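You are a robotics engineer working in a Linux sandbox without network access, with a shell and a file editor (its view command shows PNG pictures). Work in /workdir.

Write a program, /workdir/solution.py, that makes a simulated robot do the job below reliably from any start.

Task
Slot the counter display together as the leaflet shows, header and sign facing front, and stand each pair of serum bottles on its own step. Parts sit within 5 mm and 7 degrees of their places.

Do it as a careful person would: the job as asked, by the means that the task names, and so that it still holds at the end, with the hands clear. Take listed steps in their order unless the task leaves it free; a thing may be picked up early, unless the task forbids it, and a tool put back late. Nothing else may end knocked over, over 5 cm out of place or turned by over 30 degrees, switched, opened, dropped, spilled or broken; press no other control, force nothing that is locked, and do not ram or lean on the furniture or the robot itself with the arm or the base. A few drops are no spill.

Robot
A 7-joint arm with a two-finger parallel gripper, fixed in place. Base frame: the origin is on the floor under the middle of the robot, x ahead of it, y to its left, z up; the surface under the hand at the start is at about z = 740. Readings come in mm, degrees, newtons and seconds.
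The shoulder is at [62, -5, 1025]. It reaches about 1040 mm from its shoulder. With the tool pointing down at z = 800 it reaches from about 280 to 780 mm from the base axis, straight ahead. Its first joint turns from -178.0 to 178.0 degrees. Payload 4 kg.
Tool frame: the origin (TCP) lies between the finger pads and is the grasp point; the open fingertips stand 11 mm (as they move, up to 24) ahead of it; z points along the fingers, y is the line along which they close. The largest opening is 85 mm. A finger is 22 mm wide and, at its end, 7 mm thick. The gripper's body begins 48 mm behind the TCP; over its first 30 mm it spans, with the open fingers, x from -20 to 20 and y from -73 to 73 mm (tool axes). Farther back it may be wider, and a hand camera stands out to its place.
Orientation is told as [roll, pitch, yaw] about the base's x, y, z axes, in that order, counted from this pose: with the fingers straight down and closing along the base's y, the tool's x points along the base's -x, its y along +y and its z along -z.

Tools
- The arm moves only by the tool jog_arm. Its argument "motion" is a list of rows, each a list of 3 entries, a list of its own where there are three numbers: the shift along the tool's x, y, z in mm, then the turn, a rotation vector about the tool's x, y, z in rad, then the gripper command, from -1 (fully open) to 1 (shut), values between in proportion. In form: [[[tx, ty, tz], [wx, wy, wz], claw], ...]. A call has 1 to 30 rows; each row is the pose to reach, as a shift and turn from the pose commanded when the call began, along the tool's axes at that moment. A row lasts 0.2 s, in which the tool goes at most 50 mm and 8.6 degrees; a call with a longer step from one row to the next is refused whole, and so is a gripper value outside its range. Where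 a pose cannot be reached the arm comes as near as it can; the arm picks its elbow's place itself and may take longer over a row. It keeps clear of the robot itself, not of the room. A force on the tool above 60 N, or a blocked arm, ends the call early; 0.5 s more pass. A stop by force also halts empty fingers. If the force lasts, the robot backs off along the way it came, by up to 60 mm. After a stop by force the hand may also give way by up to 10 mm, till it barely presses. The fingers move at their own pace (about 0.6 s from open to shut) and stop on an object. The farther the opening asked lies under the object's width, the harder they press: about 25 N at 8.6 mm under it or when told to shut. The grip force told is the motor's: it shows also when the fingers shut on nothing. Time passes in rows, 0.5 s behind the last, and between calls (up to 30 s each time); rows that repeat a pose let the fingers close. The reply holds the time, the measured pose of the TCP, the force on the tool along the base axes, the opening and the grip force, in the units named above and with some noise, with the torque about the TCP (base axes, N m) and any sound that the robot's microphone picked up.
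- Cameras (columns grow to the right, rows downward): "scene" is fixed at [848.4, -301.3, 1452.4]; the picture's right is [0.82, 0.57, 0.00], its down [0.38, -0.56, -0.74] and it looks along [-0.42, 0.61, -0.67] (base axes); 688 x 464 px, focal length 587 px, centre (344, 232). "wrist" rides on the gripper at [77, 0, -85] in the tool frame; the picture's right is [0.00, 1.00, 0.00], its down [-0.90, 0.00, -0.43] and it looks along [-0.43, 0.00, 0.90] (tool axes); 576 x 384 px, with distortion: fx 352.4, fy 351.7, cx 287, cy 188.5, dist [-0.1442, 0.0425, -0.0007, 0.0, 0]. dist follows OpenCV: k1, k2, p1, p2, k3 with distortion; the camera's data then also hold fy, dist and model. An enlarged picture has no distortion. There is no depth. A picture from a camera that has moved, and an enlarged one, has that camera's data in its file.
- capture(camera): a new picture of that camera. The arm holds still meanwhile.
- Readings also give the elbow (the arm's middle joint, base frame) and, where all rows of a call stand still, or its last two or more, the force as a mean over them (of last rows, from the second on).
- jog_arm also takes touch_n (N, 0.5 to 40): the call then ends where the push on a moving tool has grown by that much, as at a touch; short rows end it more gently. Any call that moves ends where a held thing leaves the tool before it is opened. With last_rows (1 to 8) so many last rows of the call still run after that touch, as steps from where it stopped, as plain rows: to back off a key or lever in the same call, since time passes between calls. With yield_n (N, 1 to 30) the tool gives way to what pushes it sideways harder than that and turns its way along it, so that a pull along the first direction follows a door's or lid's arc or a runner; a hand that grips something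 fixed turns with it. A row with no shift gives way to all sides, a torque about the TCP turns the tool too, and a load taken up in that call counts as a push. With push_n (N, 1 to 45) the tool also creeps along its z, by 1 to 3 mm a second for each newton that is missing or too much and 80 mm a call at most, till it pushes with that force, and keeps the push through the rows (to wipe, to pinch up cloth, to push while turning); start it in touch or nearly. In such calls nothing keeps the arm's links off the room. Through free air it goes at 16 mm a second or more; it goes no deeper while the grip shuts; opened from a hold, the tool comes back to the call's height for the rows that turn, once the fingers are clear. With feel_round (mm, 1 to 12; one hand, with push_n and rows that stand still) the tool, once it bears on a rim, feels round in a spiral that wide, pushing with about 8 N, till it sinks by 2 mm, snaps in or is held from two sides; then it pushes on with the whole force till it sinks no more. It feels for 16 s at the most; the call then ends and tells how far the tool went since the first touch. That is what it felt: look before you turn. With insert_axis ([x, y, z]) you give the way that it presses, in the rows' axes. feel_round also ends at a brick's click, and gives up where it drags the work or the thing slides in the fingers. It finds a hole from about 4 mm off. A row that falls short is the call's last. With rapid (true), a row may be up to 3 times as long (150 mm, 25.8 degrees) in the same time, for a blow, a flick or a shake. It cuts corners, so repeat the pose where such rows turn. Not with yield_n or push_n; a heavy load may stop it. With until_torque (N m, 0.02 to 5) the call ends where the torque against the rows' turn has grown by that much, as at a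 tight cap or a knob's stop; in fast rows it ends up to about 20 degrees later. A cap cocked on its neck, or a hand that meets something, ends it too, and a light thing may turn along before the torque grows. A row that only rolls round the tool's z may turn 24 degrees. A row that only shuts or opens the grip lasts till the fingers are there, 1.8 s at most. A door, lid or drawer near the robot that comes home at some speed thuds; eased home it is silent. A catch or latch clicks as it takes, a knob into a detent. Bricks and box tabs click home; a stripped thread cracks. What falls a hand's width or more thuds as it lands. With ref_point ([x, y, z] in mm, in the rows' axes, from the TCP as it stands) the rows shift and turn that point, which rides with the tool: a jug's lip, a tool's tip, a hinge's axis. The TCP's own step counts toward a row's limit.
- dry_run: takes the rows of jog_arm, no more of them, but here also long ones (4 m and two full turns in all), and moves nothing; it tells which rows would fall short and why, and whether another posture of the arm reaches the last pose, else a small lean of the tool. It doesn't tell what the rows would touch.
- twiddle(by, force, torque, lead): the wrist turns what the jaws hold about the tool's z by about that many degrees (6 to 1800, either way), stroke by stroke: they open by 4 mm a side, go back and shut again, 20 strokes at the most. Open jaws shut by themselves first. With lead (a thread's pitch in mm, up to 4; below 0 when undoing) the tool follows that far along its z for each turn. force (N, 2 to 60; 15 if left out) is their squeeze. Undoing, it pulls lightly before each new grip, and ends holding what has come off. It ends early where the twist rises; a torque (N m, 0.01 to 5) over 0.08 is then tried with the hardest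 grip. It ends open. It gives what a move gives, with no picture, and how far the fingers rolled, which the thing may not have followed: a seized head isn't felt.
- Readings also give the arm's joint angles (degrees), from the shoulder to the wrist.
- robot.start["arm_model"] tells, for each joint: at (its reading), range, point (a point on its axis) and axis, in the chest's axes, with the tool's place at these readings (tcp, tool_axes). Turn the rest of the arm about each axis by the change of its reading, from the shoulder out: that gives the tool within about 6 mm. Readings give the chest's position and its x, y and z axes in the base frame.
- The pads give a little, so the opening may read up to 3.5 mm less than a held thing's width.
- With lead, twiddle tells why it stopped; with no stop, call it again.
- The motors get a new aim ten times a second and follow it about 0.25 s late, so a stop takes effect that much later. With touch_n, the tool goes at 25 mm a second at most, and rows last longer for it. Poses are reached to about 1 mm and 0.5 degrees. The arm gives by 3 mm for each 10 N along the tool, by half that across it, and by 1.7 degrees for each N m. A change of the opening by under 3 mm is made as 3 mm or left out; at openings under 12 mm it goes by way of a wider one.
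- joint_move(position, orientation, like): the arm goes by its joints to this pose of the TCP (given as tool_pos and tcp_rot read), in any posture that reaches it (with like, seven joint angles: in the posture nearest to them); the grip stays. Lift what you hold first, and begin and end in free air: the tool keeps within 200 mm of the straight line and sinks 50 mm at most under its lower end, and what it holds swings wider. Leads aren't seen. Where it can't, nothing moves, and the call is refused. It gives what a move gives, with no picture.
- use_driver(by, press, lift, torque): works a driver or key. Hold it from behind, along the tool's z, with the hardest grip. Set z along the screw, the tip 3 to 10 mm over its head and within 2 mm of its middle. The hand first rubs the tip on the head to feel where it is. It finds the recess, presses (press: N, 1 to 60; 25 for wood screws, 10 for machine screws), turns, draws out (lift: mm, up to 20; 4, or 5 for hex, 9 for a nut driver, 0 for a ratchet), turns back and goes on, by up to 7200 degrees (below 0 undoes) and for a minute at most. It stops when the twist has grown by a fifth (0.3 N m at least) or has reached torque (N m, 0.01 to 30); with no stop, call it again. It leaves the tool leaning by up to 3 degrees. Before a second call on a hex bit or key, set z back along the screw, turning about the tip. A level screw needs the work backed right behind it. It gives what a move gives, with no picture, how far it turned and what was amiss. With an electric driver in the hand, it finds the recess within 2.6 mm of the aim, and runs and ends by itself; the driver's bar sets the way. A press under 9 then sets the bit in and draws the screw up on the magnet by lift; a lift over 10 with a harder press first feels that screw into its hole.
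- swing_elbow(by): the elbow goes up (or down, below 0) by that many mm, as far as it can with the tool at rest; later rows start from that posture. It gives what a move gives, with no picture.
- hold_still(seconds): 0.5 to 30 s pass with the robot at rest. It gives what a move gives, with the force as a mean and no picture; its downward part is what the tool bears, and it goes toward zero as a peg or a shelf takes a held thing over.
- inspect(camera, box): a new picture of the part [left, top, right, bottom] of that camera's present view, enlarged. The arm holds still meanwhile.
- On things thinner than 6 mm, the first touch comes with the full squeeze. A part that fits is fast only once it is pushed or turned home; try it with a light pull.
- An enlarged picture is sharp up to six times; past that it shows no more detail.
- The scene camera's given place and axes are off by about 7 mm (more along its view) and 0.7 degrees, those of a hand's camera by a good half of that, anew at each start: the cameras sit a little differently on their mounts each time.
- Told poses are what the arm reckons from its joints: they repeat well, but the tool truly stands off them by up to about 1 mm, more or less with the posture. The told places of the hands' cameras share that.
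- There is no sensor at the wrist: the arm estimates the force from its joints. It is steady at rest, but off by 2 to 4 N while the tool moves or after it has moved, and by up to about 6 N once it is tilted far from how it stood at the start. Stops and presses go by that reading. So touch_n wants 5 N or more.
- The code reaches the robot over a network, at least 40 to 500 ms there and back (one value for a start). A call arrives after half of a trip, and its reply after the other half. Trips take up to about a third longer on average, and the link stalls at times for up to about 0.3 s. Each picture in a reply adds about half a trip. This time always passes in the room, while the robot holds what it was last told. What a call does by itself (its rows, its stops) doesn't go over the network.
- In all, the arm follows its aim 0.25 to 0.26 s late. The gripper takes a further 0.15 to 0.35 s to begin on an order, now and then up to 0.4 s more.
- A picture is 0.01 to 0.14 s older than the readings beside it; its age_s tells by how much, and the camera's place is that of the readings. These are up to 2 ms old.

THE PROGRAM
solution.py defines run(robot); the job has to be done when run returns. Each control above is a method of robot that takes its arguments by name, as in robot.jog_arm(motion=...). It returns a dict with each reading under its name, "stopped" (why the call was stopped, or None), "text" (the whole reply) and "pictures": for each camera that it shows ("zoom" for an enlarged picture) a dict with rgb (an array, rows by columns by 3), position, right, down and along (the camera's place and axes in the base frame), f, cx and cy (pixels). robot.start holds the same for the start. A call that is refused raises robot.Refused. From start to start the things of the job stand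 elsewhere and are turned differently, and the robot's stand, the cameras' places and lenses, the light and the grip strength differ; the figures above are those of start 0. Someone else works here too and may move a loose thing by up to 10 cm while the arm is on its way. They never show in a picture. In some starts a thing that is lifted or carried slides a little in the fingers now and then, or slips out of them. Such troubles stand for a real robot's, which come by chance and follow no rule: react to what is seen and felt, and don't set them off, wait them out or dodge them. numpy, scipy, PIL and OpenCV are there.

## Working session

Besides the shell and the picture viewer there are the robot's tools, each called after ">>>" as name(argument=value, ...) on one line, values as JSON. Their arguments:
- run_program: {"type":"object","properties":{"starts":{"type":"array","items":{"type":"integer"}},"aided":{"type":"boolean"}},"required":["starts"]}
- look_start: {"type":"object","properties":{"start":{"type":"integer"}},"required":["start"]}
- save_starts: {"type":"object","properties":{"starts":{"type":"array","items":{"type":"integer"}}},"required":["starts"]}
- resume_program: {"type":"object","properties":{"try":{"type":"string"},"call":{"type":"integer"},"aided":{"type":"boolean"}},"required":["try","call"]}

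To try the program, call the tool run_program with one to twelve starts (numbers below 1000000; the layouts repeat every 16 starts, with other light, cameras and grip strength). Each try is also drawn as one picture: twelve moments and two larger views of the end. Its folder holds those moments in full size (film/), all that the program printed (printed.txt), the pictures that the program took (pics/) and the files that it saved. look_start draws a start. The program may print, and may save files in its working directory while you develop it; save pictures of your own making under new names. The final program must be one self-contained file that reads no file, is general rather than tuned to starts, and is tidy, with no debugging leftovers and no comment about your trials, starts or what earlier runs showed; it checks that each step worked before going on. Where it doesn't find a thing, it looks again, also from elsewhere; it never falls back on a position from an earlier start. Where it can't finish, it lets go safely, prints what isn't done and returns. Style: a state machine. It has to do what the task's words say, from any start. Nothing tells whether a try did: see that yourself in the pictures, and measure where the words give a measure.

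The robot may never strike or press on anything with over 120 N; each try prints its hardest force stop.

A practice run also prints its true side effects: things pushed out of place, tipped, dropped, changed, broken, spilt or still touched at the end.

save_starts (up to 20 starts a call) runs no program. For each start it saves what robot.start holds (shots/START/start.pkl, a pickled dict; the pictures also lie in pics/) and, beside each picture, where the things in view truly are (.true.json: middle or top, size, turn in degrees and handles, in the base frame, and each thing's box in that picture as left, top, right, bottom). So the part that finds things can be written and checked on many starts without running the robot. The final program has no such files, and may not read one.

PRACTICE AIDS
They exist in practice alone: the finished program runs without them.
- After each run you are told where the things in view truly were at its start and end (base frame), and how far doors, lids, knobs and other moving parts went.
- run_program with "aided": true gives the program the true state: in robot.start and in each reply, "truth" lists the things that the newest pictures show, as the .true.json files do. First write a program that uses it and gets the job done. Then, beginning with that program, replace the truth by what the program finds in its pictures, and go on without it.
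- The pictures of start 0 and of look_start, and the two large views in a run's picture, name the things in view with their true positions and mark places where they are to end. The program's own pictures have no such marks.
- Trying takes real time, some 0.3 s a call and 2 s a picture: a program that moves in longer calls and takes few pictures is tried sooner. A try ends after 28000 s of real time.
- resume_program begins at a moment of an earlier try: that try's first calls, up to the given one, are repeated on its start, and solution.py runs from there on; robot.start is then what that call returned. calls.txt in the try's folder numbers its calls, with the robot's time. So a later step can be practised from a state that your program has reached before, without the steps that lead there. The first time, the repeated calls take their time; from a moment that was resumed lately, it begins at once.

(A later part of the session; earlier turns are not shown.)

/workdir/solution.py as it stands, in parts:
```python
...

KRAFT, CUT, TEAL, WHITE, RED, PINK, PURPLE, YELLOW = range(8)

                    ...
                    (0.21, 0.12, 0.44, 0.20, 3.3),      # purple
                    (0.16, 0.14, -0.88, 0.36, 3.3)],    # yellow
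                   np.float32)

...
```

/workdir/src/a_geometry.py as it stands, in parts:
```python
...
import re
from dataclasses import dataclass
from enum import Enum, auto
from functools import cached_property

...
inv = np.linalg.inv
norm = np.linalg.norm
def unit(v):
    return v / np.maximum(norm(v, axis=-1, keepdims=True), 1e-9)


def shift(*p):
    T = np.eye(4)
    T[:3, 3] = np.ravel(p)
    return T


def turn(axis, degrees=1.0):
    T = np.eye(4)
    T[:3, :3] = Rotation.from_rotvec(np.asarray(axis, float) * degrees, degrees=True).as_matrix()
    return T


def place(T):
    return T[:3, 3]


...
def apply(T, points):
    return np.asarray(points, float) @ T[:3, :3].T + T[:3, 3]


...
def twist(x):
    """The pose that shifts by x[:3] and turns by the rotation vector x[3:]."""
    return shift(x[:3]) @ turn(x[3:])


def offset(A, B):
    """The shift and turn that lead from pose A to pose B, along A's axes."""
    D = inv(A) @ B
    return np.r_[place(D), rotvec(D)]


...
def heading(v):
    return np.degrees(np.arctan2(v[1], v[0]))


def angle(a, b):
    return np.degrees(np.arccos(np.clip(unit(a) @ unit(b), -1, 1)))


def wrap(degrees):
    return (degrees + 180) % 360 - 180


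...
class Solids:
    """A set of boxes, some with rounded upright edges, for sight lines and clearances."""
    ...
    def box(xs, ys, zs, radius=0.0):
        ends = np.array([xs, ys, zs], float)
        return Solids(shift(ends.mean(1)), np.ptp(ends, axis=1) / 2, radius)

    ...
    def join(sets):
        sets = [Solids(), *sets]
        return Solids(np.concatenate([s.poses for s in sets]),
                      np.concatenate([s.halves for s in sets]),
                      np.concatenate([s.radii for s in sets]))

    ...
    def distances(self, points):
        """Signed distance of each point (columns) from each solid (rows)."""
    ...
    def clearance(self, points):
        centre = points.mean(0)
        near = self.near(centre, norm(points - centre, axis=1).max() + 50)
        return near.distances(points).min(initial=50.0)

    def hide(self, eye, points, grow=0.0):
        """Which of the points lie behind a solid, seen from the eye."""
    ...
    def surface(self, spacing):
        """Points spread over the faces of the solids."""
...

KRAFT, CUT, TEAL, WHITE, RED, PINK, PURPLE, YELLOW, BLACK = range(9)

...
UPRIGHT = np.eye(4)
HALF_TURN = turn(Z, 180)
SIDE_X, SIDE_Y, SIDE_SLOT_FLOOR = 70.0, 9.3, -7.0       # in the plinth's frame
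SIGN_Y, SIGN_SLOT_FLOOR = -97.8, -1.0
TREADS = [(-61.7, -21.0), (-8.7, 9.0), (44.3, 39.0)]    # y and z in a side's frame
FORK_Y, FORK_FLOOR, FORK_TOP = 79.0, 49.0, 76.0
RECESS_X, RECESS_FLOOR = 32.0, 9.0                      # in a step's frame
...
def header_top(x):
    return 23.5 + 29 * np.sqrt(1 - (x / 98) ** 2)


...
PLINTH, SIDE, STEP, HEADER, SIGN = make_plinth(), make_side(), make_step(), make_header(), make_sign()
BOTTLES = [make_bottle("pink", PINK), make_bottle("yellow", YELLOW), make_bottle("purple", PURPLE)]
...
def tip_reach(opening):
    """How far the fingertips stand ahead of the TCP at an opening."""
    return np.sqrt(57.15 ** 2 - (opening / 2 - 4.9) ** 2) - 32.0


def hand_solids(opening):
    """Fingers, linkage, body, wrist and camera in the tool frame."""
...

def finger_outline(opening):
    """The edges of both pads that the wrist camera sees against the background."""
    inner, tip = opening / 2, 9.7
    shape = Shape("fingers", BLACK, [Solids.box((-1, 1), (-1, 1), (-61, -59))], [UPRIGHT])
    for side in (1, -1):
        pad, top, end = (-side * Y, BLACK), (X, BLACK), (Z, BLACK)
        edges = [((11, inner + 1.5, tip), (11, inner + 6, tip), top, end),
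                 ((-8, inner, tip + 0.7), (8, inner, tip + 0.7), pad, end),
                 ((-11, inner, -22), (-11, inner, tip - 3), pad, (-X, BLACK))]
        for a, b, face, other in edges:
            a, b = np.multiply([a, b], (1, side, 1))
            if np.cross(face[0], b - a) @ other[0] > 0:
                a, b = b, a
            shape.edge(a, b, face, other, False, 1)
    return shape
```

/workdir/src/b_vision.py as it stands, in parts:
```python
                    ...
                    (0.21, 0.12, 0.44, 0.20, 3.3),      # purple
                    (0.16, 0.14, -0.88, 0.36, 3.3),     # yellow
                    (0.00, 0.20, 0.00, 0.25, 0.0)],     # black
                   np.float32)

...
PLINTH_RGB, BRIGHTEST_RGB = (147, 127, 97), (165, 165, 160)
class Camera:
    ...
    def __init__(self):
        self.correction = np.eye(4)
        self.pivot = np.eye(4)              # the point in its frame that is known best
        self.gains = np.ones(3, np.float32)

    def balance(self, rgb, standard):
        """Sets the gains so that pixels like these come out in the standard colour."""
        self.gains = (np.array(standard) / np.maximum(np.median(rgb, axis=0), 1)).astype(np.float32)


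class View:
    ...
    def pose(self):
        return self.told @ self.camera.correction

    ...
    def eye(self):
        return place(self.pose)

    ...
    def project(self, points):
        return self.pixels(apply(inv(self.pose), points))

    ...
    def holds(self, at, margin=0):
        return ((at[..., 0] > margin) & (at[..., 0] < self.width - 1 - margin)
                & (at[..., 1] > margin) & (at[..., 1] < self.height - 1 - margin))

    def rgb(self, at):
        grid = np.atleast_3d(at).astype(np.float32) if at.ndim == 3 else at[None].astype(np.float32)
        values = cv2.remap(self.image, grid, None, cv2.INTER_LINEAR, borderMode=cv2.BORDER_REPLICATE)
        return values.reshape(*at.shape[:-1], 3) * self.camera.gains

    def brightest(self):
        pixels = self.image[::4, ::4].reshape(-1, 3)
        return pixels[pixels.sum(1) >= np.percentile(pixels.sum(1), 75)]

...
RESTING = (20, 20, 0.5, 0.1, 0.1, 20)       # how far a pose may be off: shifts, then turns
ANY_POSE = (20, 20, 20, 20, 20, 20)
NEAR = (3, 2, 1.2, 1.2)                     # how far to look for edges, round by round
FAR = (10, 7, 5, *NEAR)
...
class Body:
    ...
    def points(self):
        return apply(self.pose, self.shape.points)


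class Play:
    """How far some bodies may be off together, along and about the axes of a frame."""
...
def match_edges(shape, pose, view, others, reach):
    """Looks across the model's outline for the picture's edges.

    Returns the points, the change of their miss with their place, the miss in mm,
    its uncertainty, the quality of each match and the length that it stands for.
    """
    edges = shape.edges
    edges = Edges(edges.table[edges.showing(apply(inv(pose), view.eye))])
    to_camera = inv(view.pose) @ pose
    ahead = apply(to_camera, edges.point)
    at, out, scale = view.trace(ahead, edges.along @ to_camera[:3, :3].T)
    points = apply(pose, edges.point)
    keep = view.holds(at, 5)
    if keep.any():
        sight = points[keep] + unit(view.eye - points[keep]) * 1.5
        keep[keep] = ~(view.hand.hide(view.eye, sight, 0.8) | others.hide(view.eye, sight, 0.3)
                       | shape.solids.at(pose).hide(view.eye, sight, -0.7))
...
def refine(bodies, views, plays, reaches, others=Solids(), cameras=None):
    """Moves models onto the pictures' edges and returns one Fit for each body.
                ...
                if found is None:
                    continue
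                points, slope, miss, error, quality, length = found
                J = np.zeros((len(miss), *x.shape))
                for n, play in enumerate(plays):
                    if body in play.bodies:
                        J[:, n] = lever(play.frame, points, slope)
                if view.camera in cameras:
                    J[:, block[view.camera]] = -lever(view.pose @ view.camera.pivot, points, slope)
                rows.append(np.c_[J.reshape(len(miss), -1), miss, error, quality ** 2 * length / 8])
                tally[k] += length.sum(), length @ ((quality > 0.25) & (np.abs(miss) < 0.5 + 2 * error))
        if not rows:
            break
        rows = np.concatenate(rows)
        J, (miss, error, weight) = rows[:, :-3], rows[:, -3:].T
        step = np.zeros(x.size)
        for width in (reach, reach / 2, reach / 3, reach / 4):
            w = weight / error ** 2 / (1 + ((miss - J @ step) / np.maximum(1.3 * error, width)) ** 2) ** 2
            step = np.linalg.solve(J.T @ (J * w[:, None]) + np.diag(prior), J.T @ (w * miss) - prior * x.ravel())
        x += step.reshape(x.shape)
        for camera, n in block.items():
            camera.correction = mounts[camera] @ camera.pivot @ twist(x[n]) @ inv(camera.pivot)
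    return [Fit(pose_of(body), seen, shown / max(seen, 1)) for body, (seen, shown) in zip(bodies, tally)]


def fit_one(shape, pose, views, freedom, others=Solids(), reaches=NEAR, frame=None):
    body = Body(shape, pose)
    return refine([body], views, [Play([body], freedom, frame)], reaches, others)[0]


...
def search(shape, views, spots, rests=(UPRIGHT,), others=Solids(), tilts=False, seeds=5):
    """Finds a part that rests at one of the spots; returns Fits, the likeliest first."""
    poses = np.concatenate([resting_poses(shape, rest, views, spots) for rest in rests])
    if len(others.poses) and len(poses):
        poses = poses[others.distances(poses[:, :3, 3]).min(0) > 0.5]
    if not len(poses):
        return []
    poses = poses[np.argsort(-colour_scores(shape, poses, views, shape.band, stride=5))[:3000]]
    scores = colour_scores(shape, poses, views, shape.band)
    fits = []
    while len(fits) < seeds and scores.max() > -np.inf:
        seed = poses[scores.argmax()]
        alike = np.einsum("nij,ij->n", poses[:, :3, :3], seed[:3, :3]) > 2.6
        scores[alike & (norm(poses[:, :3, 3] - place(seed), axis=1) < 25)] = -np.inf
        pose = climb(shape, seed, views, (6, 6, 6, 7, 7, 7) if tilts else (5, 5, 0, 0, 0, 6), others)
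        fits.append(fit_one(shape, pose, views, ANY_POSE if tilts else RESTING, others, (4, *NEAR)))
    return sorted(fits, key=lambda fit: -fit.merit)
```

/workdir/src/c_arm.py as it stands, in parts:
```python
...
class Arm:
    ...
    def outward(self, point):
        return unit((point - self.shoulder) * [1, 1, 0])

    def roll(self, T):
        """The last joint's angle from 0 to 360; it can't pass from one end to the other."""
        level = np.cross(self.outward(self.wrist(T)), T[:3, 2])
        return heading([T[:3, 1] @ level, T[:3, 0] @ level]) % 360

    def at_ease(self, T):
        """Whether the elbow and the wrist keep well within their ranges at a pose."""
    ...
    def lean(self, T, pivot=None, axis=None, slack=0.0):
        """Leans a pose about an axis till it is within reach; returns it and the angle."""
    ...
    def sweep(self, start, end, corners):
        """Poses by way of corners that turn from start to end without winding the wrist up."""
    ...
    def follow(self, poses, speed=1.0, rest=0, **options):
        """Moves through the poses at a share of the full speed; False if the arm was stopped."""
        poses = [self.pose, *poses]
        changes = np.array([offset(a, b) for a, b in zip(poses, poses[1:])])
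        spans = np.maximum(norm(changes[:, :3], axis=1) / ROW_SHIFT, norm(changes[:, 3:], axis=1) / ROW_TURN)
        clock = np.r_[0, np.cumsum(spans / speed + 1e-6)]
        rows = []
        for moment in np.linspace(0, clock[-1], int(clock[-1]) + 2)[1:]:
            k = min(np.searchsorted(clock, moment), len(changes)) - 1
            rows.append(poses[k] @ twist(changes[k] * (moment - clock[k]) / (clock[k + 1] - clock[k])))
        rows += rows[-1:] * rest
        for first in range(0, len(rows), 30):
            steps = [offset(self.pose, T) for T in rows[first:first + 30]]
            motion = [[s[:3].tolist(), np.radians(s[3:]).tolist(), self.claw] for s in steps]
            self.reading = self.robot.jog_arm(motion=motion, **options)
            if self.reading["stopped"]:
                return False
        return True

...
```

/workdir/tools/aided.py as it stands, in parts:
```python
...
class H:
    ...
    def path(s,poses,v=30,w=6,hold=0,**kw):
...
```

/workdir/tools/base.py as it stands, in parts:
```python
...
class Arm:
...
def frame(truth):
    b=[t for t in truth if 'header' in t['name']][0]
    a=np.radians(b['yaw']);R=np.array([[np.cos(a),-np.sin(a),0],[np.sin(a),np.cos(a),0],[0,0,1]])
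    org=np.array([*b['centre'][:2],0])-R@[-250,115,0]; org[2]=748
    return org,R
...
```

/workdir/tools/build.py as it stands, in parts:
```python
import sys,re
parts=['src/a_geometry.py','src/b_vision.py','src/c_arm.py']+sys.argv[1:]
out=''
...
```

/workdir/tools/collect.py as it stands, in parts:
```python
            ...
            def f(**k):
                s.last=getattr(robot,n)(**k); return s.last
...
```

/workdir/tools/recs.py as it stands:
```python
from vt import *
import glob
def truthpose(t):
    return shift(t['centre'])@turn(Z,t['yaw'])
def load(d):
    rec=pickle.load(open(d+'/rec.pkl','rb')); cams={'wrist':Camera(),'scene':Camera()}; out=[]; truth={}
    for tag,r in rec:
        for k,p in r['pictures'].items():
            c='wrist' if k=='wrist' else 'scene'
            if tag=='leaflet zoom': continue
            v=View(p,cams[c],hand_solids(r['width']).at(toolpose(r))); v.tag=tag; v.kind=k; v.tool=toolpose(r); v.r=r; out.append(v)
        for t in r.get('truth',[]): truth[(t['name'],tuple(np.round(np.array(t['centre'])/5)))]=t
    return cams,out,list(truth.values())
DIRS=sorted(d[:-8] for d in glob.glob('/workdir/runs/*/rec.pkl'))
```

View /workdir/view/a.png

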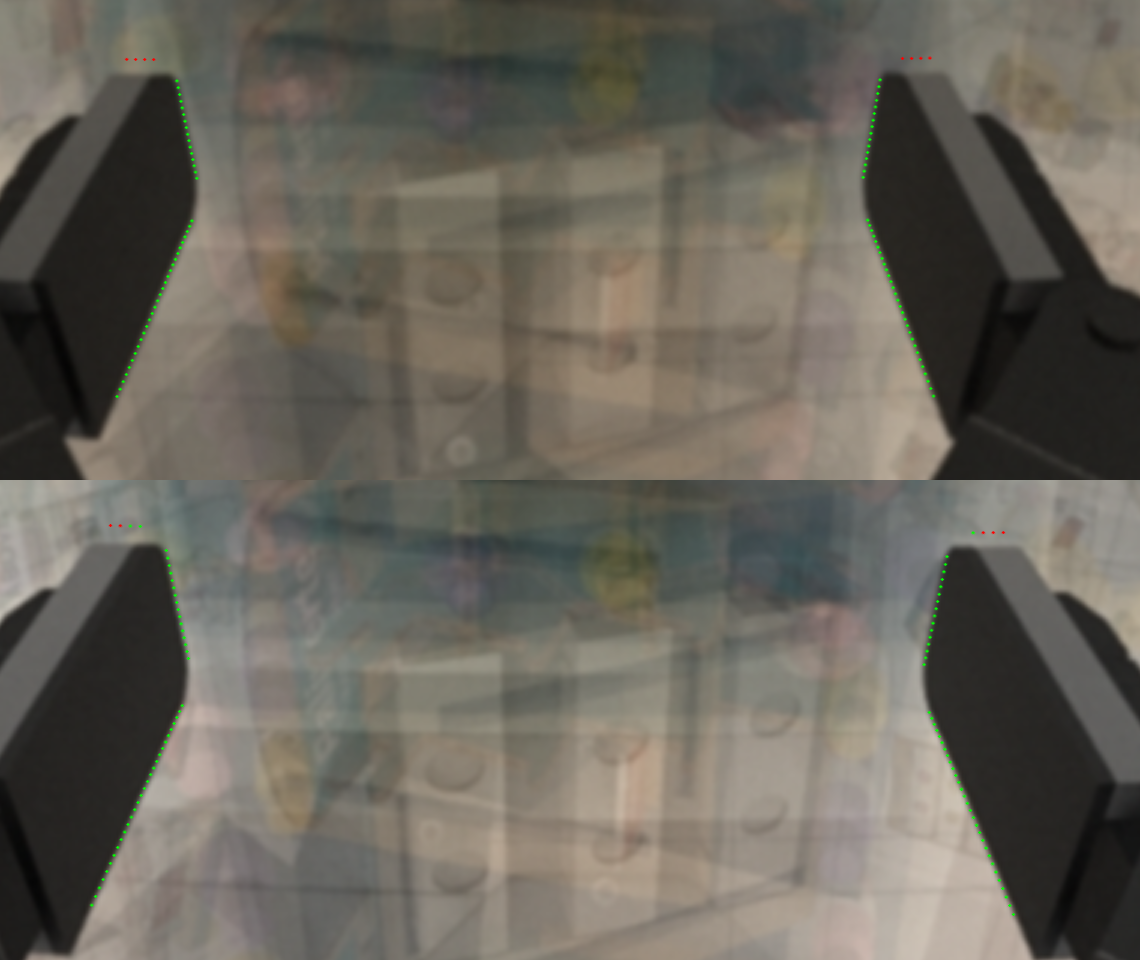

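```bash
cd /workdir; python - <<'E'
s=open('src/a_geometry.py').read()
s=s[:s.index('\n\ndef finger_outline')]
s=s.replace(", BLACK = range(9)"," = range(8)")
open('src/a_geometry.py','w').write(s)
s=open('src/b_vision.py').read()
s=s.replace('''3.3),     # yellow
                    (0.00, 0.20, 0.00, 0.25, 0.0)],     # black
''','''3.3)],    # yellow
''').replace('''        self.pivot = np.eye(4)              # the point in its frame that is known best
''','').replace("view.pose @ view.camera.pivot","view.pose").replace("mounts[camera] @ camera.pivot @ twist(x[n]) @ inv(camera.pivot)","mounts[camera] @ twist(x[n])")
open('src/b_vision.py','w').write(s)
s=open('src/c_arm.py').read()
s=s.replace('''        """Moves through the poses at a share of the full speed; False if the arm was stopped."""''','''        """Moves through the poses, each at a share of the full speed; False if the arm was stopped."""''')
open('src/c_arm.py','w').write(s)
E
cat > src/d_bench.py <<'E'
from c_arm import *


# ------------------------------------------------------------------ where things are

BOARD_LEVEL = 748.0
STOCK = {STEP: 3, SIDE: 2, HEADER: 1, SIGN: 1, **{bottle: 2 for bottle in BOTTLES}}
RAILS = {SIDE: (Y, 60), HEADER: (X, 45), SIGN: (X, 25)}     # the way and half length of a rack


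@dataclass(eq=False)
class Spot:
    """A pose in which a part can rest, and how it goes in or comes out there."""
    shape: Shape
    pose: np.ndarray
    depth: float        # the lift that frees the part
    mouth: float        # the height over the part's middle about which it may lean
    lean: float         # the most that it may lean meanwhile
    name: str = ""


def make_seats():
    """The parts' places in the plinth's frame, in the leaflet's order."""
    side_z = SIDE_SLOT_FLOOR + 76
    seats = [Spot(SIDE, shift(x, SIDE_Y, side_z), 20, -58, 2, name + " side")
             for x, name in ((SIDE_X, "right"), (-SIDE_X, "left"))]
    steps = [Spot(STEP, shift(0, SIDE_Y + y, side_z + z - 3), 40, 3, 12, name + " step")
             for (y, z), name in zip(TREADS, ("front", "middle", "top"))]
    seats += steps + [Spot(HEADER, shift(0, SIDE_Y + FORK_Y, side_z + FORK_FLOOR + 32.5), 27, -9, 20, "header")]
    for step, bottle in zip(steps[::-1], BOTTLES[::-1]):
        seats += [Spot(bottle, step.pose @ shift(x, 0, RECESS_FLOOR + 34), 6, -31, 2, f"{name} {bottle.name}")
                  for x, name in ((-RECESS_X, "left"), (RECESS_X, "right"))]
    return seats + [Spot(SIGN, shift(0, SIGN_Y, SIGN_SLOT_FLOOR + 21), 14, -9, 2, "sign")]


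SEATS = make_seats()


def misfit(shape, pose, wanted):
    """The shift (along wanted's axes) and the angle between two poses of a part."""
    turned = min(norm(offset(wanted @ twin, pose)[3:]) for twin in shape.twins)
    return offset(wanted, pose)[:3], angle(pose[:3, 2], wanted[:3, 2]) if shape.round else turned


def convincing(shape, fit):
    """Whether the pictures show the part where the fit has it."""
    return fit.seen > (25 if shape.round else 50) and fit.support > (0.33 if shape.round else 0.45)


def grid(frame, xs, ys, spacing):
    return apply(frame, np.mgrid[xs[0]:xs[1]:spacing, ys[0]:ys[1]:spacing, 0:1].reshape(3, -1).T)


class Bench:
    """The plinth, the parts that have been found and the things that they stand on."""

    def __init__(self, plinth_pose):
        self.plinth = Body(PLINTH, plinth_pose)
        self.frame = plinth_pose @ shift(0, 0, -13)     # on the board, where the plinth first stood
        self.parts = []
        self.homes = []                                 # where parts stood at first
        self.racks = Solids()

    @property
    def level(self):
        return place(self.frame)[2]

    @property
    def bodies(self):
        return [self.plinth, *self.parts]

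    def solids(self, but=()):
        return Solids.join([self.racks] + [body.solids for body in self.bodies if body not in but])

    def obstacles(self, but=()):
        """Everything that the hand has to keep off: the parts, the top and the leaflet's stand."""
        top = Solids.box((-900, 900), (-400, 900), (-200, 0))
        stand = Solids.box((-450, 450), (0, 200), (0, 320)).at(shift(0, 135, 0) @ turn(X, -30))
        return Solids.join([self.solids(but), top.at(self.frame), stand.at(self.frame)])

    def seat_pose(self, seat):
        return self.plinth.pose @ seat.pose

    def occupant(self, seat, shifted=4.0, turned=5.5):
        """The part that sits properly in a seat, if any."""
        for part in self.parts:
            if part.shape is seat.shape:
                by, degrees = misfit(part.shape, part.pose, self.seat_pose(seat))
                if norm(by) < shifted and by[2] < 0.7 * shifted and degrees < turned:
                    return part
        return None

    def mounted(self):
        """The plinth and the parts that stand on it."""
        return [body for body in self.bodies
                if (np.abs(apply(inv(self.plinth.pose), place(body.pose))[:2]) < (100, 111)).all()]

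    def missing(self):
        return [shape for shape, count in STOCK.items()
                for _ in range(count - sum(part.shape is shape for part in self.parts))]

    def note_homes(self):
        """Keeps the parts' first places as spots to set them down at, and the racks there."""
        racks = []
        for part in self.parts:
            if part.shape in RAILS:
                way, half = RAILS[part.shape]
                foot = part.pose @ shift(0, 0, part.shape.points[:, 2].min()) @ turn(Z, heading(way))
                racks += [Solids.box((-half, half), ys, (0, 12)).at(foot) for ys in ((-10, -4), (4, 10))]
            if part.shape is SIDE:
                self.homes += [Body(HEADER, part.pose @ shift(0, 0, -23.5) @ turn(Z, way)) for way in (90, -90)]
            self.homes.append(Body(part.shape, part.pose))
        self.racks = Solids.join(racks)

    def spot_of(self, body):
        """How a part comes out of where it rests."""
        for seat in SEATS:
            if seat.shape is body.shape and norm(place(body.pose) - place(self.seat_pose(seat))) < 25:
                return Spot(body.shape, body.pose, seat.depth, seat.mouth, seat.lean + 2)
        bottom = body.points[:, 2].min() - place(body.pose)[2]
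        if body.shape in RAILS and body.pose[2, 2] > 0.9:
            return Spot(body.shape, body.pose, 13, bottom + 8, 9)
        return Spot(body.shape, body.pose, 3, bottom, 22 if body.shape is STEP else 5)

    def free_homes(self, part):
        others = self.obstacles([part]) if part in self.parts else self.obstacles()
        return [self.spot_of(home) for home in self.homes if home.shape is part.shape
                and others.clearance(home.points[home.points[:, 2] > self.level + 17]) > 8]

    def plays(self, bodies, loose=3.0, seated=0.7):
        """How the bodies may have moved: with the plinth, and each a little by itself."""
        mounted = self.mounted()
        plays = [Play(mounted, (8, 8, 0.7, 0.05, 0.05, 3))]
        for body in bodies:
            if body is not self.plinth:
                give = seated if body in mounted else loose
                tilt = 0.3 if body.shape is STEP or body.shape.round else 1.5
                plays.append(Play([body], (give, give, 0.5, tilt, tilt, 0 if body.shape.round else give / 2)))
        return plays

    def find(self, shape, views, anyhow):
        """Looks for the missing parts of a shape; anyhow includes those that lie or lean."""
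        fine = shape.round or shape is SIGN
        spots = grid(self.frame, (-520, 520), (-260, 150), 5 if fine else 7)
        if anyhow:
            spots = np.r_[spots, grid(self.plinth.pose @ shift(0, 0, 13), (-100, 100), (-111, 111), 6)]
        fits = search(shape, views, spots, shape.rests if anyhow else (UPRIGHT,), self.solids(), anyhow, 3 + STOCK[shape])
        if anyhow:
            fits += [fit_one(shape, self.seat_pose(seat), views, (3,) * 6, self.solids())
                     for seat in SEATS if seat.shape is shape]
        for fit in sorted(fits, key=lambda fit: -fit.merit):
            if shape in self.missing():
                fit = fit_one(shape, fit.pose, views, (2,) * 6 if anyhow else RESTING, self.solids(), NEAR[1:])
                if convincing(shape, fit) and self.solids().clearance(apply(fit.pose, shape.points)) > -2.5:
                    self.parts.append(Body(shape, fit.pose))


def adopt(bodies, fits):
    for body, fit in zip(bodies, fits):
        body.pose = fit.pose


def balance_on_plinth(views, plinth_pose):
    """Takes a camera's colour cast from the plinth's bare top."""
    patch = grid(plinth_pose @ shift(0, 0, 13), (-55, 56), (-80, 100), 10)
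    pixels = []
    for view in views:
        at = view.project(patch)
        pixels.append(view.rgb(at)[view.holds(at, 2) & ~view.hand.hide(view.eye, patch, 5)] / view.camera.gains)
    if sum(map(len, pixels)) > 30:
        views[0].camera.balance(np.concatenate(pixels), PLINTH_RGB)


def find_plinth(view):
    """The plinth's rough pose from one picture, or None."""
    fits = search(PLINTH, [view], grid(shift(0, 0, BOARD_LEVEL), (-400, 1000), (-1000, 1000), 10), seeds=4)
    fits = [fit_one(PLINTH, fit.pose, [view], (20, 20, 10, 1, 1, 20), reaches=FAR) for fit in fits]
    best = max(fits, key=lambda fit: fit.merit, default=None)
    return best.pose if best and best.seen > 450 and best.support > 0.5 else None


def take_stock(views, rough):
    """Corrects the wrist camera on the plinth, finds every part and returns the bench."""
    camera, mount = views[0].camera, (4, 4, 6, 0.5, 0.5, 0.5)
    balance_on_plinth(views, rough)
    trials = []
    for facing in (UPRIGHT, HALF_TURN):
        camera.correction = np.eye(4)
        body = Body(PLINTH, shift(0, 0, BOARD_LEVEL + 13 - place(rough)[2]) @ shift(place(rough))
                    @ turn(Z, heading(rough[:3, 0])) @ facing)
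        fit, = refine([body], views, [Play([body], (20, 20, 5, 0, 0, 20))], (15, *FAR), cameras={camera: mount})
        trials.append((fit.merit, fit.pose, camera.correction))
    _, pose, camera.correction = max(trials, key=lambda trial: trial[0])
    bench = Bench(pose)
    for shape in STOCK:
        bench.find(shape, views, False)
    bodies = bench.bodies
    plays = [Play([body], (5, 5, 0.2, 0, 0, 5)) for body in bodies] + [Play(bodies, (0, 0, 3, 0, 0, 0))]
    adopt(bodies, refine(bodies, views, plays, NEAR, cameras={camera: mount}))
    bench.frame = bench.plinth.pose @ shift(0, 0, -13)
    bench.note_homes()
    return bench


def correct_scene_camera(bench, views):
    """Lines the scene camera up with the things whose poses the wrist camera has measured."""
    camera = views[0].camera
    trials = []
    for tilt in [(0, 0), (0.7, 0.7), (0.7, -0.7), (-0.7, 0.7), (-0.7, -0.7)]:
        camera.correction = turn([*tilt, 0])
        fits = refine(bench.bodies, views, [], (20, 14, *FAR), bench.racks, {camera: (7, 7, 10, 0.8, 0.8, 0.8)})
        trials.append((sum(fit.merit for fit in fits), camera.correction))
    camera.correction = max(trials, key=lambda trial: trial[0])[1]
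    balance_on_plinth(views, bench.plinth.pose)
E
cat > /tmp/q.py <<'E'
import sys; sys.path.insert(0,'/workdir/tools')
from recs import *
from d_bench import *
def err(b,T):
    t=min([t for t in T if b.shape.name.split()[-1] in t['name']],key=lambda t:norm(t['centre']-place(b.pose)))
    n=2 if b.shape is STEP else 1
    return np.r_[turn(Z,45)[:3,:3]@(place(b.pose)-t['centre']),0 if b.shape.round else wrap((heading(b.pose[:3,0])-t['yaw'])*n)/n]
for d in DIRS:
    cams,V,T=load(d); W=[v for v in V if v.tag=='wrist']; S=[v for v in V if v.tag in('scene','zoom')]; t0=time.time()
    cams['wrist'].balance(W[0].brightest(),BRIGHTEST_RGB); cams['scene'].balance(S[0].brightest(),BRIGHTEST_RGB)
    r=find_plinth(W[0]); t1=time.time(); r2=find_plinth(S[0])
    b=take_stock(W,r); t2=time.time(); correct_scene_camera(b,S); t3=time.time()
    E=np.array([err(x,T) for x in b.bodies]); fs=refine(b.bodies,S,b.plays(b.bodies),NEAR,b.racks); fw=refine(b.bodies,W,b.plays(b.bodies),NEAR[2:],b.racks)
    print(d[-7:],[s.name for s in b.missing()],E.mean(0),abs(E-E.mean(0)).max(0),np.round([t1-t0,t2-t1,t3-t2]),None if r2 is None else place(r2)-place(b.plinth.pose),offset(np.eye(4),cams['scene'].correction))
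    print('   ',np.array([f.support for f in fw]),'\n   ',np.array([f.support for f in fs]),max(norm(place(f.pose)-place(x.pose)) for f,x in zip(fs,b.bodies)).round(1))
E
python /tmp/q.py
```

```text
start19 [] [ 8.65  1.97 -3.39 -0.  ] [67.37  2.17  2.9   0.2 ] [ 0. 14.  6.] [-6.85  8.85  0.02] [-0.31  1.24  2.82 -0.23 -0.08  0.24]
    [0.45 1.   0.96 0.56 0.88 0.84 0.92 0.74 0.58 0.57 0.6  0.59 0.72 0.7 ] 
    [0.5  0.89 0.86 0.43 0.85 0.86 0.84 0.55 0.56 0.56 0.65 0.57 0.63 0.64] 7.0
start32 ['step'] [ 1.55  0.88 -1.35 -0.03] [0.97 0.54 0.95 0.1 ] [ 0. 14.  6.] [ -3.86  37.57 -12.  ] [-6.31 10.28 -5.1  -0.14 -0.1   0.27]
    [0.75 0.97 0.94 0.78 0.75 0.86 0.71 0.58 0.59 0.58 0.55 0.58 0.57] 
    [0.9  0.97 0.97 0.55 0.43 0.62 0.   0.65 0.65 0.74 0.7  0.75 0.75] 0.6
start33 ['step'] [ 2.56 -0.26 -1.25 -0.03] [0.89 0.67 1.03 0.07] [ 0. 14.  6.] [ 7.57 -1.26 -3.86] [ 3.93 -2.34 -7.27 -0.28 -0.14  0.14]
    [0.79 0.98 0.92 0.84 0.8  0.88 0.73 0.61 0.61 0.52 0.52 0.59 0.59] 
    [0.96 0.95 0.94 0.88 0.89 0.93 0.73 0.72 0.75 0.75 0.76 0.76 0.79] 0.8
start34 ['step'] [ 0.76 -0.71 -1.43 -0.01] [0.87 0.55 0.99 0.06] [ 0. 13.  5.] [ 4.58 -3.35  2.82] [-2.17  5.52 -0.96 -0.03  0.19  0.27]
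    [0.8  0.98 0.96 0.84 0.78 0.9  0.73 0.65 0.65 0.55 0.61 0.62 0.61] 
    [0.99 0.83 0.77 0.81 0.81 0.78 0.84 0.81 0.81 0.76 0.43 0.81 0.8 ] 1.3
start36 ['step'] [-0.92  0.29 -1.2  -0.01] [0.58 0.4  0.76 0.07] [ 0. 14.  6.] [10.36  1.77 -9.67] [  3.16   1.44 -12.64  -0.12   0.08   0.14]
    [0.8  0.98 0.93 0.86 0.79 0.89 0.72 0.6  0.61 0.55 0.55 0.59 0.59] 
    [0.86 0.   0.97 0.89 0.9  0.87 0.75 0.61 0.59 0.61 0.66 0.63 0.63] 0.9
start38 ['step'] [ 0.8   1.4  -1.85  0.02] [0.52 0.87 0.94 0.13] [ 0. 14.  7.] [ 5.43 12.65  4.25] [ 6.03 -0.44  2.34 -0.19  0.33  0.16]
    [0.75 0.98 0.95 0.83 0.78 0.88 0.72 0.64 0.61 0.53 0.51 0.59 0.59] 
    [0.94 0.98 0.95 0.73 0.82 0.91 0.72 0.82 0.79 0.78 0.8  0.76 0.76] 0.7
start41 ['step'] [ 0.24  0.83 -1.43 -0.06] [0.67 0.89 0.88 0.1 ] [ 0. 16.  6.] [ 9.72 -6.56 -0.33] [ 2.75  0.36  7.89  0.46 -0.38  0.21]
    [0.79 0.96 0.94 0.85 0.77 0.88 0.74 0.63 0.63 0.56 0.56 0.58 0.58] 
    [0.93 0.98 0.97 0.6  0.46 0.8  0.43 0.9  0.89 0.57 0.61 0.7  0.68] 0.7
```

```bash
cd /workdir; python - <<'E'
s=open('src/b_vision.py').read()
s=s.replace('''        fits.append(fit_one(shape, pose, views, ANY_POSE if tilts else RESTING, others, (4, *NEAR)))
''','''        fit = fit_one(shape, pose, views, ANY_POSE if tilts else RESTING, others, (4, *NEAR))
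        if fit.support > 0.7:
            scores[shape.solids.at(fit.pose).distances(poses[:, :3, 3]).min(0) < 10] = -np.inf
        fits.append(fit)
''')
open('src/b_vision.py','w').write(s)
s=open('src/d_bench.py').read()
a=s.index('def take_stock'); b=s.index('def correct_scene_camera')
s=s[:a]+'''def take_stock(views, rough):
    """Corrects the wrist camera on the plinth and finds the parts; None if it isn't the plinth."""
    camera, mount = views[0].camera, (4, 4, 6, 0.5, 0.5, 0.5)
    camera.correction = np.eye(4)
    spots = grid(shift(*place(rough)[:2], BOARD_LEVEL), (-120, 120), (-120, 120), 8)
    trials = []
    for seed in search(PLINTH, views, spots, seeds=3):
        for facing in (UPRIGHT, HALF_TURN):
            camera.correction = np.eye(4)
            body = Body(PLINTH, seed.pose @ facing)
            plays = [Play([body], (20, 20, 3, 0, 0, 20))]
            trials.append((refine([body], views, plays, FAR, cameras={camera: mount})[0], camera.correction))
    fit, camera.correction = max(trials, key=lambda trial: trial[0].merit, default=(None, np.eye(4)))
    if fit is None or fit.support < 0.55:
        return None
    balance_on_plinth(views, fit.pose)
    bench = Bench(fit.pose)
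    for shape in STOCK:
        bench.find(shape, views, False)
    bodies = bench.bodies
    plays = [Play([body], (5, 5, 0.2, 0, 0, 5)) for body in bodies] + [Play(bodies, (0, 0, 3, 0, 0, 0))]
    adopt(bodies, refine(bodies, views, plays, NEAR, cameras={camera: mount}))
    bench.frame = bench.plinth.pose @ shift(0, 0, -13)
    bench.note_homes()
    return bench


'''+s[b:]
open('src/d_bench.py','w').write(s)
E
python /tmp/q.py | grep start
cat > src/e_plan.py <<'E'
from d_bench import *


# ------------------------------------------------------------------ grasps and routes

MARGIN = 25.0       # the room that the hand and its load keep on their way
STAND_OFF = 50.0    # how far back the hand stops to look before it grasps
HOVER = 12.0        # how far over its place a part is held for the last look


@dataclass
class Grasp:
    pose: np.ndarray    # the tool in the part's frame
    width: float        # what it holds
    opening: float
    cost: float


def pinches(tips, closing, way, tilts, width, opening, cost=0.0):
    """Grasps that put the pads' ends at a point, tilted about the line along which they close."""
    attitude = np.eye(4)
    attitude[:3, :3] = np.array([np.cross(closing, way), closing, way]).T
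    return [Grasp(shift(tips) @ attitude @ turn(Y, tilt) @ flip @ shift(0, 0, -tip_reach(width)),
                  width, opening, cost + 0.03 * abs(tilt) + 0.001 * tilt ** 2)
            for tilt in tilts for flip in (UPRIGHT, HALF_TURN)]


def make_grasps():
    tilts = range(-45, 46, 5)
    grasps = {SIDE: pinches((0, 36, 4), X, -Z, range(-20, 21, 4), 6, 30), STEP: [], HEADER: [],
              SIGN: pinches((0, 0, 3), Y, -Z, (0, 10, -10, 20, -20), 4, 24)}
    for x in (0, 25, -25, 50, -50):
        grasps[STEP] += pinches((x, 0, -6.5), Y, -Z, tilts[1::2] if x else (0, 10, -10), 44, 62, 0.02 * abs(x))
    for x in range(-60, 61, 15):
        grasps[HEADER] += pinches((x, 0, header_top(x) - 50), Y, -Z, tilts, 6, 34, 0.01 * abs(x))
    upright = pinches((0, 0, 3), Y, -Z, (0, 5, -5, 10, -10, 20, -20), 26, 44)
    grasps.update({bottle: upright for bottle in BOTTLES})
    return grasps


GRASPS = make_grasps()


@lru_cache(maxsize=None)
def hand_points(opening):
    return hand_solids(opening).surface(9)


@dataclass
class Plan:
    part: Body
    grasp: Grasp
    source: Spot        # where the part rests, as the twin pose that the grasp refers to
    target: Spot        # where it is to go, likewise
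    cost: float


class Planner:
    """Chooses grasps and collision-free ways within the arm's reach."""

    def __init__(self, arm):
        self.arm = arm

    def held_over(self, spot, grasp, height):
        """The tool's pose with the part lifted out of a spot, leaning as the reach demands; and the lean."""
        T = shift(Z * height) @ spot.pose @ grasp.pose
        across = unit(T[:3, 1] * [1, 1, 0])
        facing = across @ self.arm.outward(place(T))
        pivot = place(spot.pose) + Z * spot.mouth - across * np.sign(facing) * (grasp.width / 2 - 3)
        return self.arm.lean(T, pivot, np.cross(Z, across) if abs(facing) > 0.6 else None)

    def before(self, T):
        """The pose from which the hand goes straight in to T."""
        return self.arm.lean(T @ shift(0, 0, -STAND_OFF), apply(T, (0, 0, 10)))[0]

    def access(self, spot, grasp, obstacles):
        """The cheapest way to hold a part in a spot with this grasp: (cost, twin spot)."""
        options = []
        for twin in spot.shape.twins:
            way = replace(spot, pose=spot.pose @ twin)
            T = way.pose @ grasp.pose
            if T[2, 2] < -0.4 and abs(T[2, 1]) < 0.45:
                top, lean = self.held_over(way, grasp, spot.depth)
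                if lean <= spot.lean and self.arm.at_ease(top):
                    options.append((4 * lean / spot.lean + 0.1 * lean + abs(self.arm.roll(T) - 180) / 100, way))
        best = np.inf, None
        for cost, way in sorted(options, key=lambda option: option[0]):
            if cost < best[0]:
                T = self.held_over(way, grasp, 0)[0]
                points = hand_points(grasp.opening)
                room = min(obstacles.clearance(apply(pose, points)) for pose in (T, self.before(T)))
                cost += 0.15 * max(9 - room, 0) ** 2
                if room > 1 and cost < best[0]:
                    best = cost, way
        return best

    def direct(self, part, source, target, obstacles, grasps):
        """The best single move of a part from one spot to another, or None."""
        best = None
        for grasp in sorted(grasps, key=lambda grasp: grasp.cost):
            if best and grasp.cost > best.cost:
                break
            pick, start = self.access(source, grasp, obstacles) if source else (0, None)
            put, end = self.access(target, grasp, obstacles) if pick < np.inf else (np.inf, None)
            if grasp.cost + pick + put < (best.cost if best else np.inf):
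                best = Plan(part, grasp, start, end, grasp.cost + pick + put)
        return best

    def plan(self, bench, part, seat, held=None):
        """How to bring a part to a seat, if need be by setting it down and taking it anew."""
        obstacles = bench.obstacles([part])
        grasps = GRASPS[part.shape]
        source, first = (None, [held]) if held else (bench.spot_of(part), grasps)
        goal = replace(seat, pose=bench.seat_pose(seat))
        best = self.direct(part, source, goal, obstacles, first)
        if best is None or best.cost > 9:
            for home in bench.free_homes(part):
                if held or norm(place(home.pose) - place(part.pose)) > 30:
                    there = self.direct(part, source, home, obstacles, first)
                    onward = there and self.direct(part, home, goal, obstacles, grasps)
                    if onward and 0.5 * there.cost + onward.cost + 2 < (best.cost if best else np.inf):
                        best = replace(there, cost=0.5 * there.cost + onward.cost + 2)
        return best

    def route(self, goal, points, obstacles):
        """Poses to a goal that keep the points (in the tool frame) clear, and the room at each."""
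        start = self.arm.pose
        ends = [obstacles.clearance(apply(T, points)) for T in (start, goal)]
        extremes = points[::len(points) // 60]
        low, high = sorted([place(start)[2], place(goal)[2]])
        best = np.inf, None, None
        for rise in (0, 20, 40, 65, 90, 120, 160, 200):
            for inward in (0, 70, 140):
                if rise + inward > best[0]:
                    continue
                corners = [np.r_[place(T)[:2], high + rise] for T in (start, goal)]
                middle = np.mean(corners, 0)
                corners.insert(1, middle - self.arm.outward(middle) * inward)
                poses = self.arm.sweep(start, goal, corners)
                rooms = np.array([obstacles.clearance(apply(T, points)) for T in poses])
                swung = np.array([[norm((apply(T, extremes) - apply(end, extremes))[:, :2], axis=1).min()
                                   for T in poses] for end in (start, goal)])
                wanted = np.minimum(MARGIN, (np.array(ends)[:, None] - 1 + 0.4 * swung).min(0))
                cost = rise + inward + 25 * max((wanted - rooms).max(), 0)
                cost += 150 * any(not self.arm.at_ease(T) for T in poses[2:])
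                if cost < best[0]:
                    best = cost, poses, rooms
        return best[1:]
E
sed -i 's/^from dataclasses import dataclass$/from dataclasses import dataclass, replace/; s/^from functools import cached_property$/from functools import cached_property, lru_cache/' src/a_geometry.py
cat > /tmp/p.py <<'E'
import sys; sys.path.insert(0,'/workdir/tools')
from recs import *
from e_plan import *
from base import frame
SH={'side':SIDE,'step':STEP,'header':HEADER,'sign':SIGN}
def world(s):
    S=pickle.load(open(f'/workdir/shots/{s}/start.pkl','rb')); T=json.load(open(f'/workdir/shots/{s}/pics/000_scene.true.json'))['things']; org,B=frame(T)
    F=shift(org)@turn(Z,-45)
    class R: start=S
    arm=Arm(R); b=Bench(F@shift(0,40,13))
    for sh,p in [(SIDE,(-160,-45,76)),(SIDE,(-220,-45,76)),(HEADER,(-250,115,52.5)),(SIGN,(-315,-40,21))]+[(STEP,(250,y,15)) for y in (-50,30,110)]+[(BOTTLES[[0,2,1][k%3]],(-90+58*k,-125,34)) for k in range(6)]:
        b.parts.append(Body(sh,F@shift(p)))
    b.note_homes(); return arm,b,F
if __name__=='__main__':
  for s in map(int,sys.argv[1:]):
    arm,b,F=world(s); P=Planner(arm); print('layout',s)
    for seat in SEATS:
        for hop in range(3):
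            t=time.time(); used=[b.occupant(x) for x in SEATS]
            plans=[p for p in (P.plan(b,part,seat) for part in b.parts if part.shape is seat.shape and part not in used) if p]
            if not plans: print('  ',seat.name,'NO PLAN'); break
            p=min(plans,key=lambda p:p.cost); G=p.source.pose@p.grasp.pose; D=p.target.pose@p.grasp.pose
            d=lambda T:(apply(inv(F),place(T)).round().tolist(),round(heading((inv(F)@T)[:2,1])-90),round(angle(-Z,T[:3,2])))
            print('  ',seat.name,round(p.cost,1),d(G),P.held_over(p.source,p.grasp,p.source.depth)[1],'->',d(D),P.held_over(p.target,p.grasp,p.target.depth)[1],round(time.time()-t,1))
            p.part.pose=p.target.pose
            if b.occupant(seat): break
E
cp /tmp/p.py tools/plantest.py; python /tmp/p.py 0 4 10
```

```text
start19 [] [ 6.5   1.66 -1.84 -0.01] [59.69  0.69  1.06  0.09] [ 0. 16.  6.] [ 8.45 -4.85 -4.68] [-2.29 -2.92 -0.62 -0.47  0.04  0.09]
start32 [] [ 1.54  0.9  -1.35 -0.04] [0.98 0.57 0.95 0.09] [ 0. 18.  6.] [ -3.88  37.57 -11.98] [-6.06 10.78 -5.41 -0.12 -0.1   0.27]
start33 [] [ 7.76 -0.29 -1.24 -0.03] [67.83  0.74  0.98  0.07] [ 0. 17.  7.] [ 7.56 -1.26 -3.81] [ 3.57 -2.38 -7.26 -0.28 -0.12  0.13]
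start34 [] [ 0.72 -0.7  -1.44 -0.01] [0.92 0.53 0.98 0.05] [ 0. 18.  7.] [ 4.63 -3.34  2.84] [-2.46  5.67 -1.01 -0.02  0.21  0.24]
start36 [] [-0.98  0.27 -1.18 -0.01] [0.6  0.39 0.83 0.06] [ 0. 18.  6.] [10.4   1.66 -9.67] [  3.48   2.22 -12.59  -0.07   0.06   0.16]
start38 [] [ 5.79  1.52 -1.84  0.02] [64.07  0.76  1.11  0.12] [ 0. 17.  7.] [ 5.42 12.61  4.37] [ 5.58 -0.29  2.31 -0.19  0.35  0.15]
start41 [] [ 0.24  0.85 -1.48 -0.07] [0.64 0.89 0.9  0.1 ] [ 0. 18.  7.] [ 9.74 -6.61 -0.28] [ 2.95 -0.1   7.96  0.43 -0.39  0.23]
layout 0
   right side 0.2 ([-160.0, -9.0, 105.0], -90, 0) 0.0 -> ([70.0, 85.0, 111.0], -90, 0) 0.0 0.1
   left side 0.2 ([-220.0, -9.0, 105.0], -90, 0) 0.0 -> ([-70.0, 85.0, 111.0], -90, 0) 0.0 0.1
   front step 1.4 ([250.0, -50.0, 31.0], -180, 0) 0.0 -> ([-0.0, -12.0, 74.0], -180, 0) 0.0 3.6
   middle step 1.4 ([250.0, 30.0, 31.0], -180, 0) 0.0 -> ([-0.0, 41.0, 104.0], -180, 0) 0.0 2.3
   top step 1.5 ([250.0, 110.0, 31.0], -180, 0) 0.0 -> ([-0.0, 94.0, 134.0], -180, 0) 0.0 0.9
   header 1.7 ([-250.0, 115.0, 80.0], 0, 0) 0.0 -> ([-0.0, 128.0, 191.0], 0, 0) 0.0 3.1
   left purple bottle 0.0 ([142.0, -125.0, 62.0], -120, 0) 0.0 -> ([-32.0, 94.0, 189.0], -90, 0) 0.0 0.2
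   right purple bottle 0.1 ([-32.0, -125.0, 62.0], -90, 0) 0.0 -> ([32.0, 94.0, 189.0], -90, 0) 0.0 0.2
   left yellow bottle 0.1 ([26.0, -125.0, 62.0], -105, 0) 0.0 -> ([-32.0, 41.0, 159.0], -90, 0) 0.0 0.2
   right yellow bottle 0.1 ([200.0, -125.0, 62.0], -120, 0) 0.0 -> ([32.0, 41.0, 159.0], -105, 0) 0.0 0.1
   left pink bottle 0.1 ([-90.0, -125.0, 62.0], -90, 0) 0.0 -> ([-32.0, -12.0, 129.0], -90, 0) 0.0 0.3
   right pink bottle 0.1 ([84.0, -125.0, 62.0], -105, 0) 0.0 -> ([32.0, -12.0, 129.0], -105, 0) 0.0 0.2
   sign NO PLAN
layout 4
   right side 0.2 ([-160.0, -9.0, 105.0], -90, 0) 0.0 -> ([70.0, 85.0, 111.0], -90, 0) 0.0 0.1
   left side 0.2 ([-220.0, -9.0, 105.0], -90, 0) 0.0 -> ([-70.0, 85.0, 111.0], -90, 0) 0.0 0.0
   front step 1.5 ([250.0, -50.0, 31.0], -180, 0) 0.0 -> ([0.0, -12.0, 74.0], -180, 0) 0.0 5.7
   middle step 1.5 ([250.0, 30.0, 31.0], -180, 0) 0.0 -> ([0.0, 41.0, 104.0], -180, 0) 0.0 3.9
   top step 3.7 ([246.0, 110.0, 31.0], -180, 10) 5.75 -> ([-4.0, 94.0, 134.0], -180, 10) 0.0 2.3
   header 6.0 ([-246.0, 115.0, 80.0], 0, 10) 2.25 -> ([4.0, 128.0, 191.0], 0, 10) 8.75 5.9
   left purple bottle 0.2 ([-32.0, -127.0, 61.0], -90, 5) 0.0 -> ([-32.0, 91.0, 188.0], -90, 5) 0.0 0.9
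   right purple bottle 0.3 ([141.0, -127.0, 61.0], -120, 5) 0.0 -> ([32.0, 91.0, 188.0], -90, 5) 0.0 0.3
   left yellow bottle 0.0 ([200.0, -125.0, 62.0], -120, 0) 0.0 -> ([-32.0, 41.0, 159.0], -90, 0) 0.0 0.2
   right yellow bottle 0.1 ([26.0, -125.0, 62.0], -105, 0) 0.0 -> ([32.0, 41.0, 159.0], -105, 0) 0.0 0.2
   left pink bottle 0.1 ([84.0, -125.0, 62.0], -105, 0) 0.0 -> ([-32.0, -12.0, 129.0], -90, 0) 0.0 0.3
   right pink bottle 0.1 ([-90.0, -125.0, 62.0], -90, 0) 0.0 -> ([32.0, -12.0, 129.0], -105, 0) 0.0 0.2
   sign NO PLAN
layout 10
   right side 0.7 ([-160.0, -14.0, 105.0], -90, 12) 0.0 -> ([70.0, 80.0, 111.0], -90, 12) 0.0 0.2
   left side 0.4 ([-220.0, -12.0, 105.0], -90, 8) 0.0 -> ([-70.0, 82.0, 111.0], -90, 8) 0.0 0.0
   front step 1.4 ([250.0, -50.0, 31.0], -180, 0) 0.0 -> ([0.0, -12.0, 74.0], -180, 0) 0.0 7.1
   middle step 3.1 ([246.0, 30.0, 31.0], -180, 10) 4.0 -> ([-4.0, 41.0, 104.0], -180, 10) 0.0 8.7
   top step 12.1 ([196.0, 110.0, 31.0], -180, 10) 14.25 -> ([196.0, -50.0, 31.0], -180, 10) 0.0 13.8
   top step 5.4 ([250.0, -50.0, 31.0], -180, 0) 0.0 -> ([0.0, 94.0, 134.0], -180, 0) 9.25 3.2
   header 10.6 ([-246.0, 115.0, 80.0], -180, 10) 8.25 -> ([-160.0, -41.0, 80.0], -90, 10) 0.0 30.9
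   header 5.7 ([-160.0, -45.0, 80.0], -90, 0) 0.0 -> ([0.0, 128.0, 191.0], -180, 0) 16.0 2.7
   left purple bottle 1.1 ([-32.0, -129.0, 61.0], -90, 10) 0.0 -> ([-32.0, 89.0, 188.0], -90, 10) 0.25 2.2
   right purple bottle 1.4 ([142.0, -133.0, 60.0], -90, 20) 0.0 -> ([30.0, 85.0, 187.0], -105, 20) 0.0 0.8
   left yellow bottle 0.1 ([200.0, -125.0, 62.0], -120, 0) 0.0 -> ([-32.0, 41.0, 159.0], -90, 0) 0.0 0.2
   right yellow bottle 0.2 ([25.0, -127.0, 61.0], -105, 5) 0.0 -> ([31.0, 39.0, 158.0], -105, 5) 0.0 0.6
   left pink bottle 0.1 ([-90.0, -125.0, 62.0], -90, 0) 0.0 -> ([-32.0, -12.0, 129.0], -90, 0) 0.0 0.4
   right pink bottle 0.1 ([84.0, -125.0, 62.0], -105, 0) 0.0 -> ([32.0, -12.0, 129.0], -105, 0) 0.0 0.2
   sign NO PLAN
```

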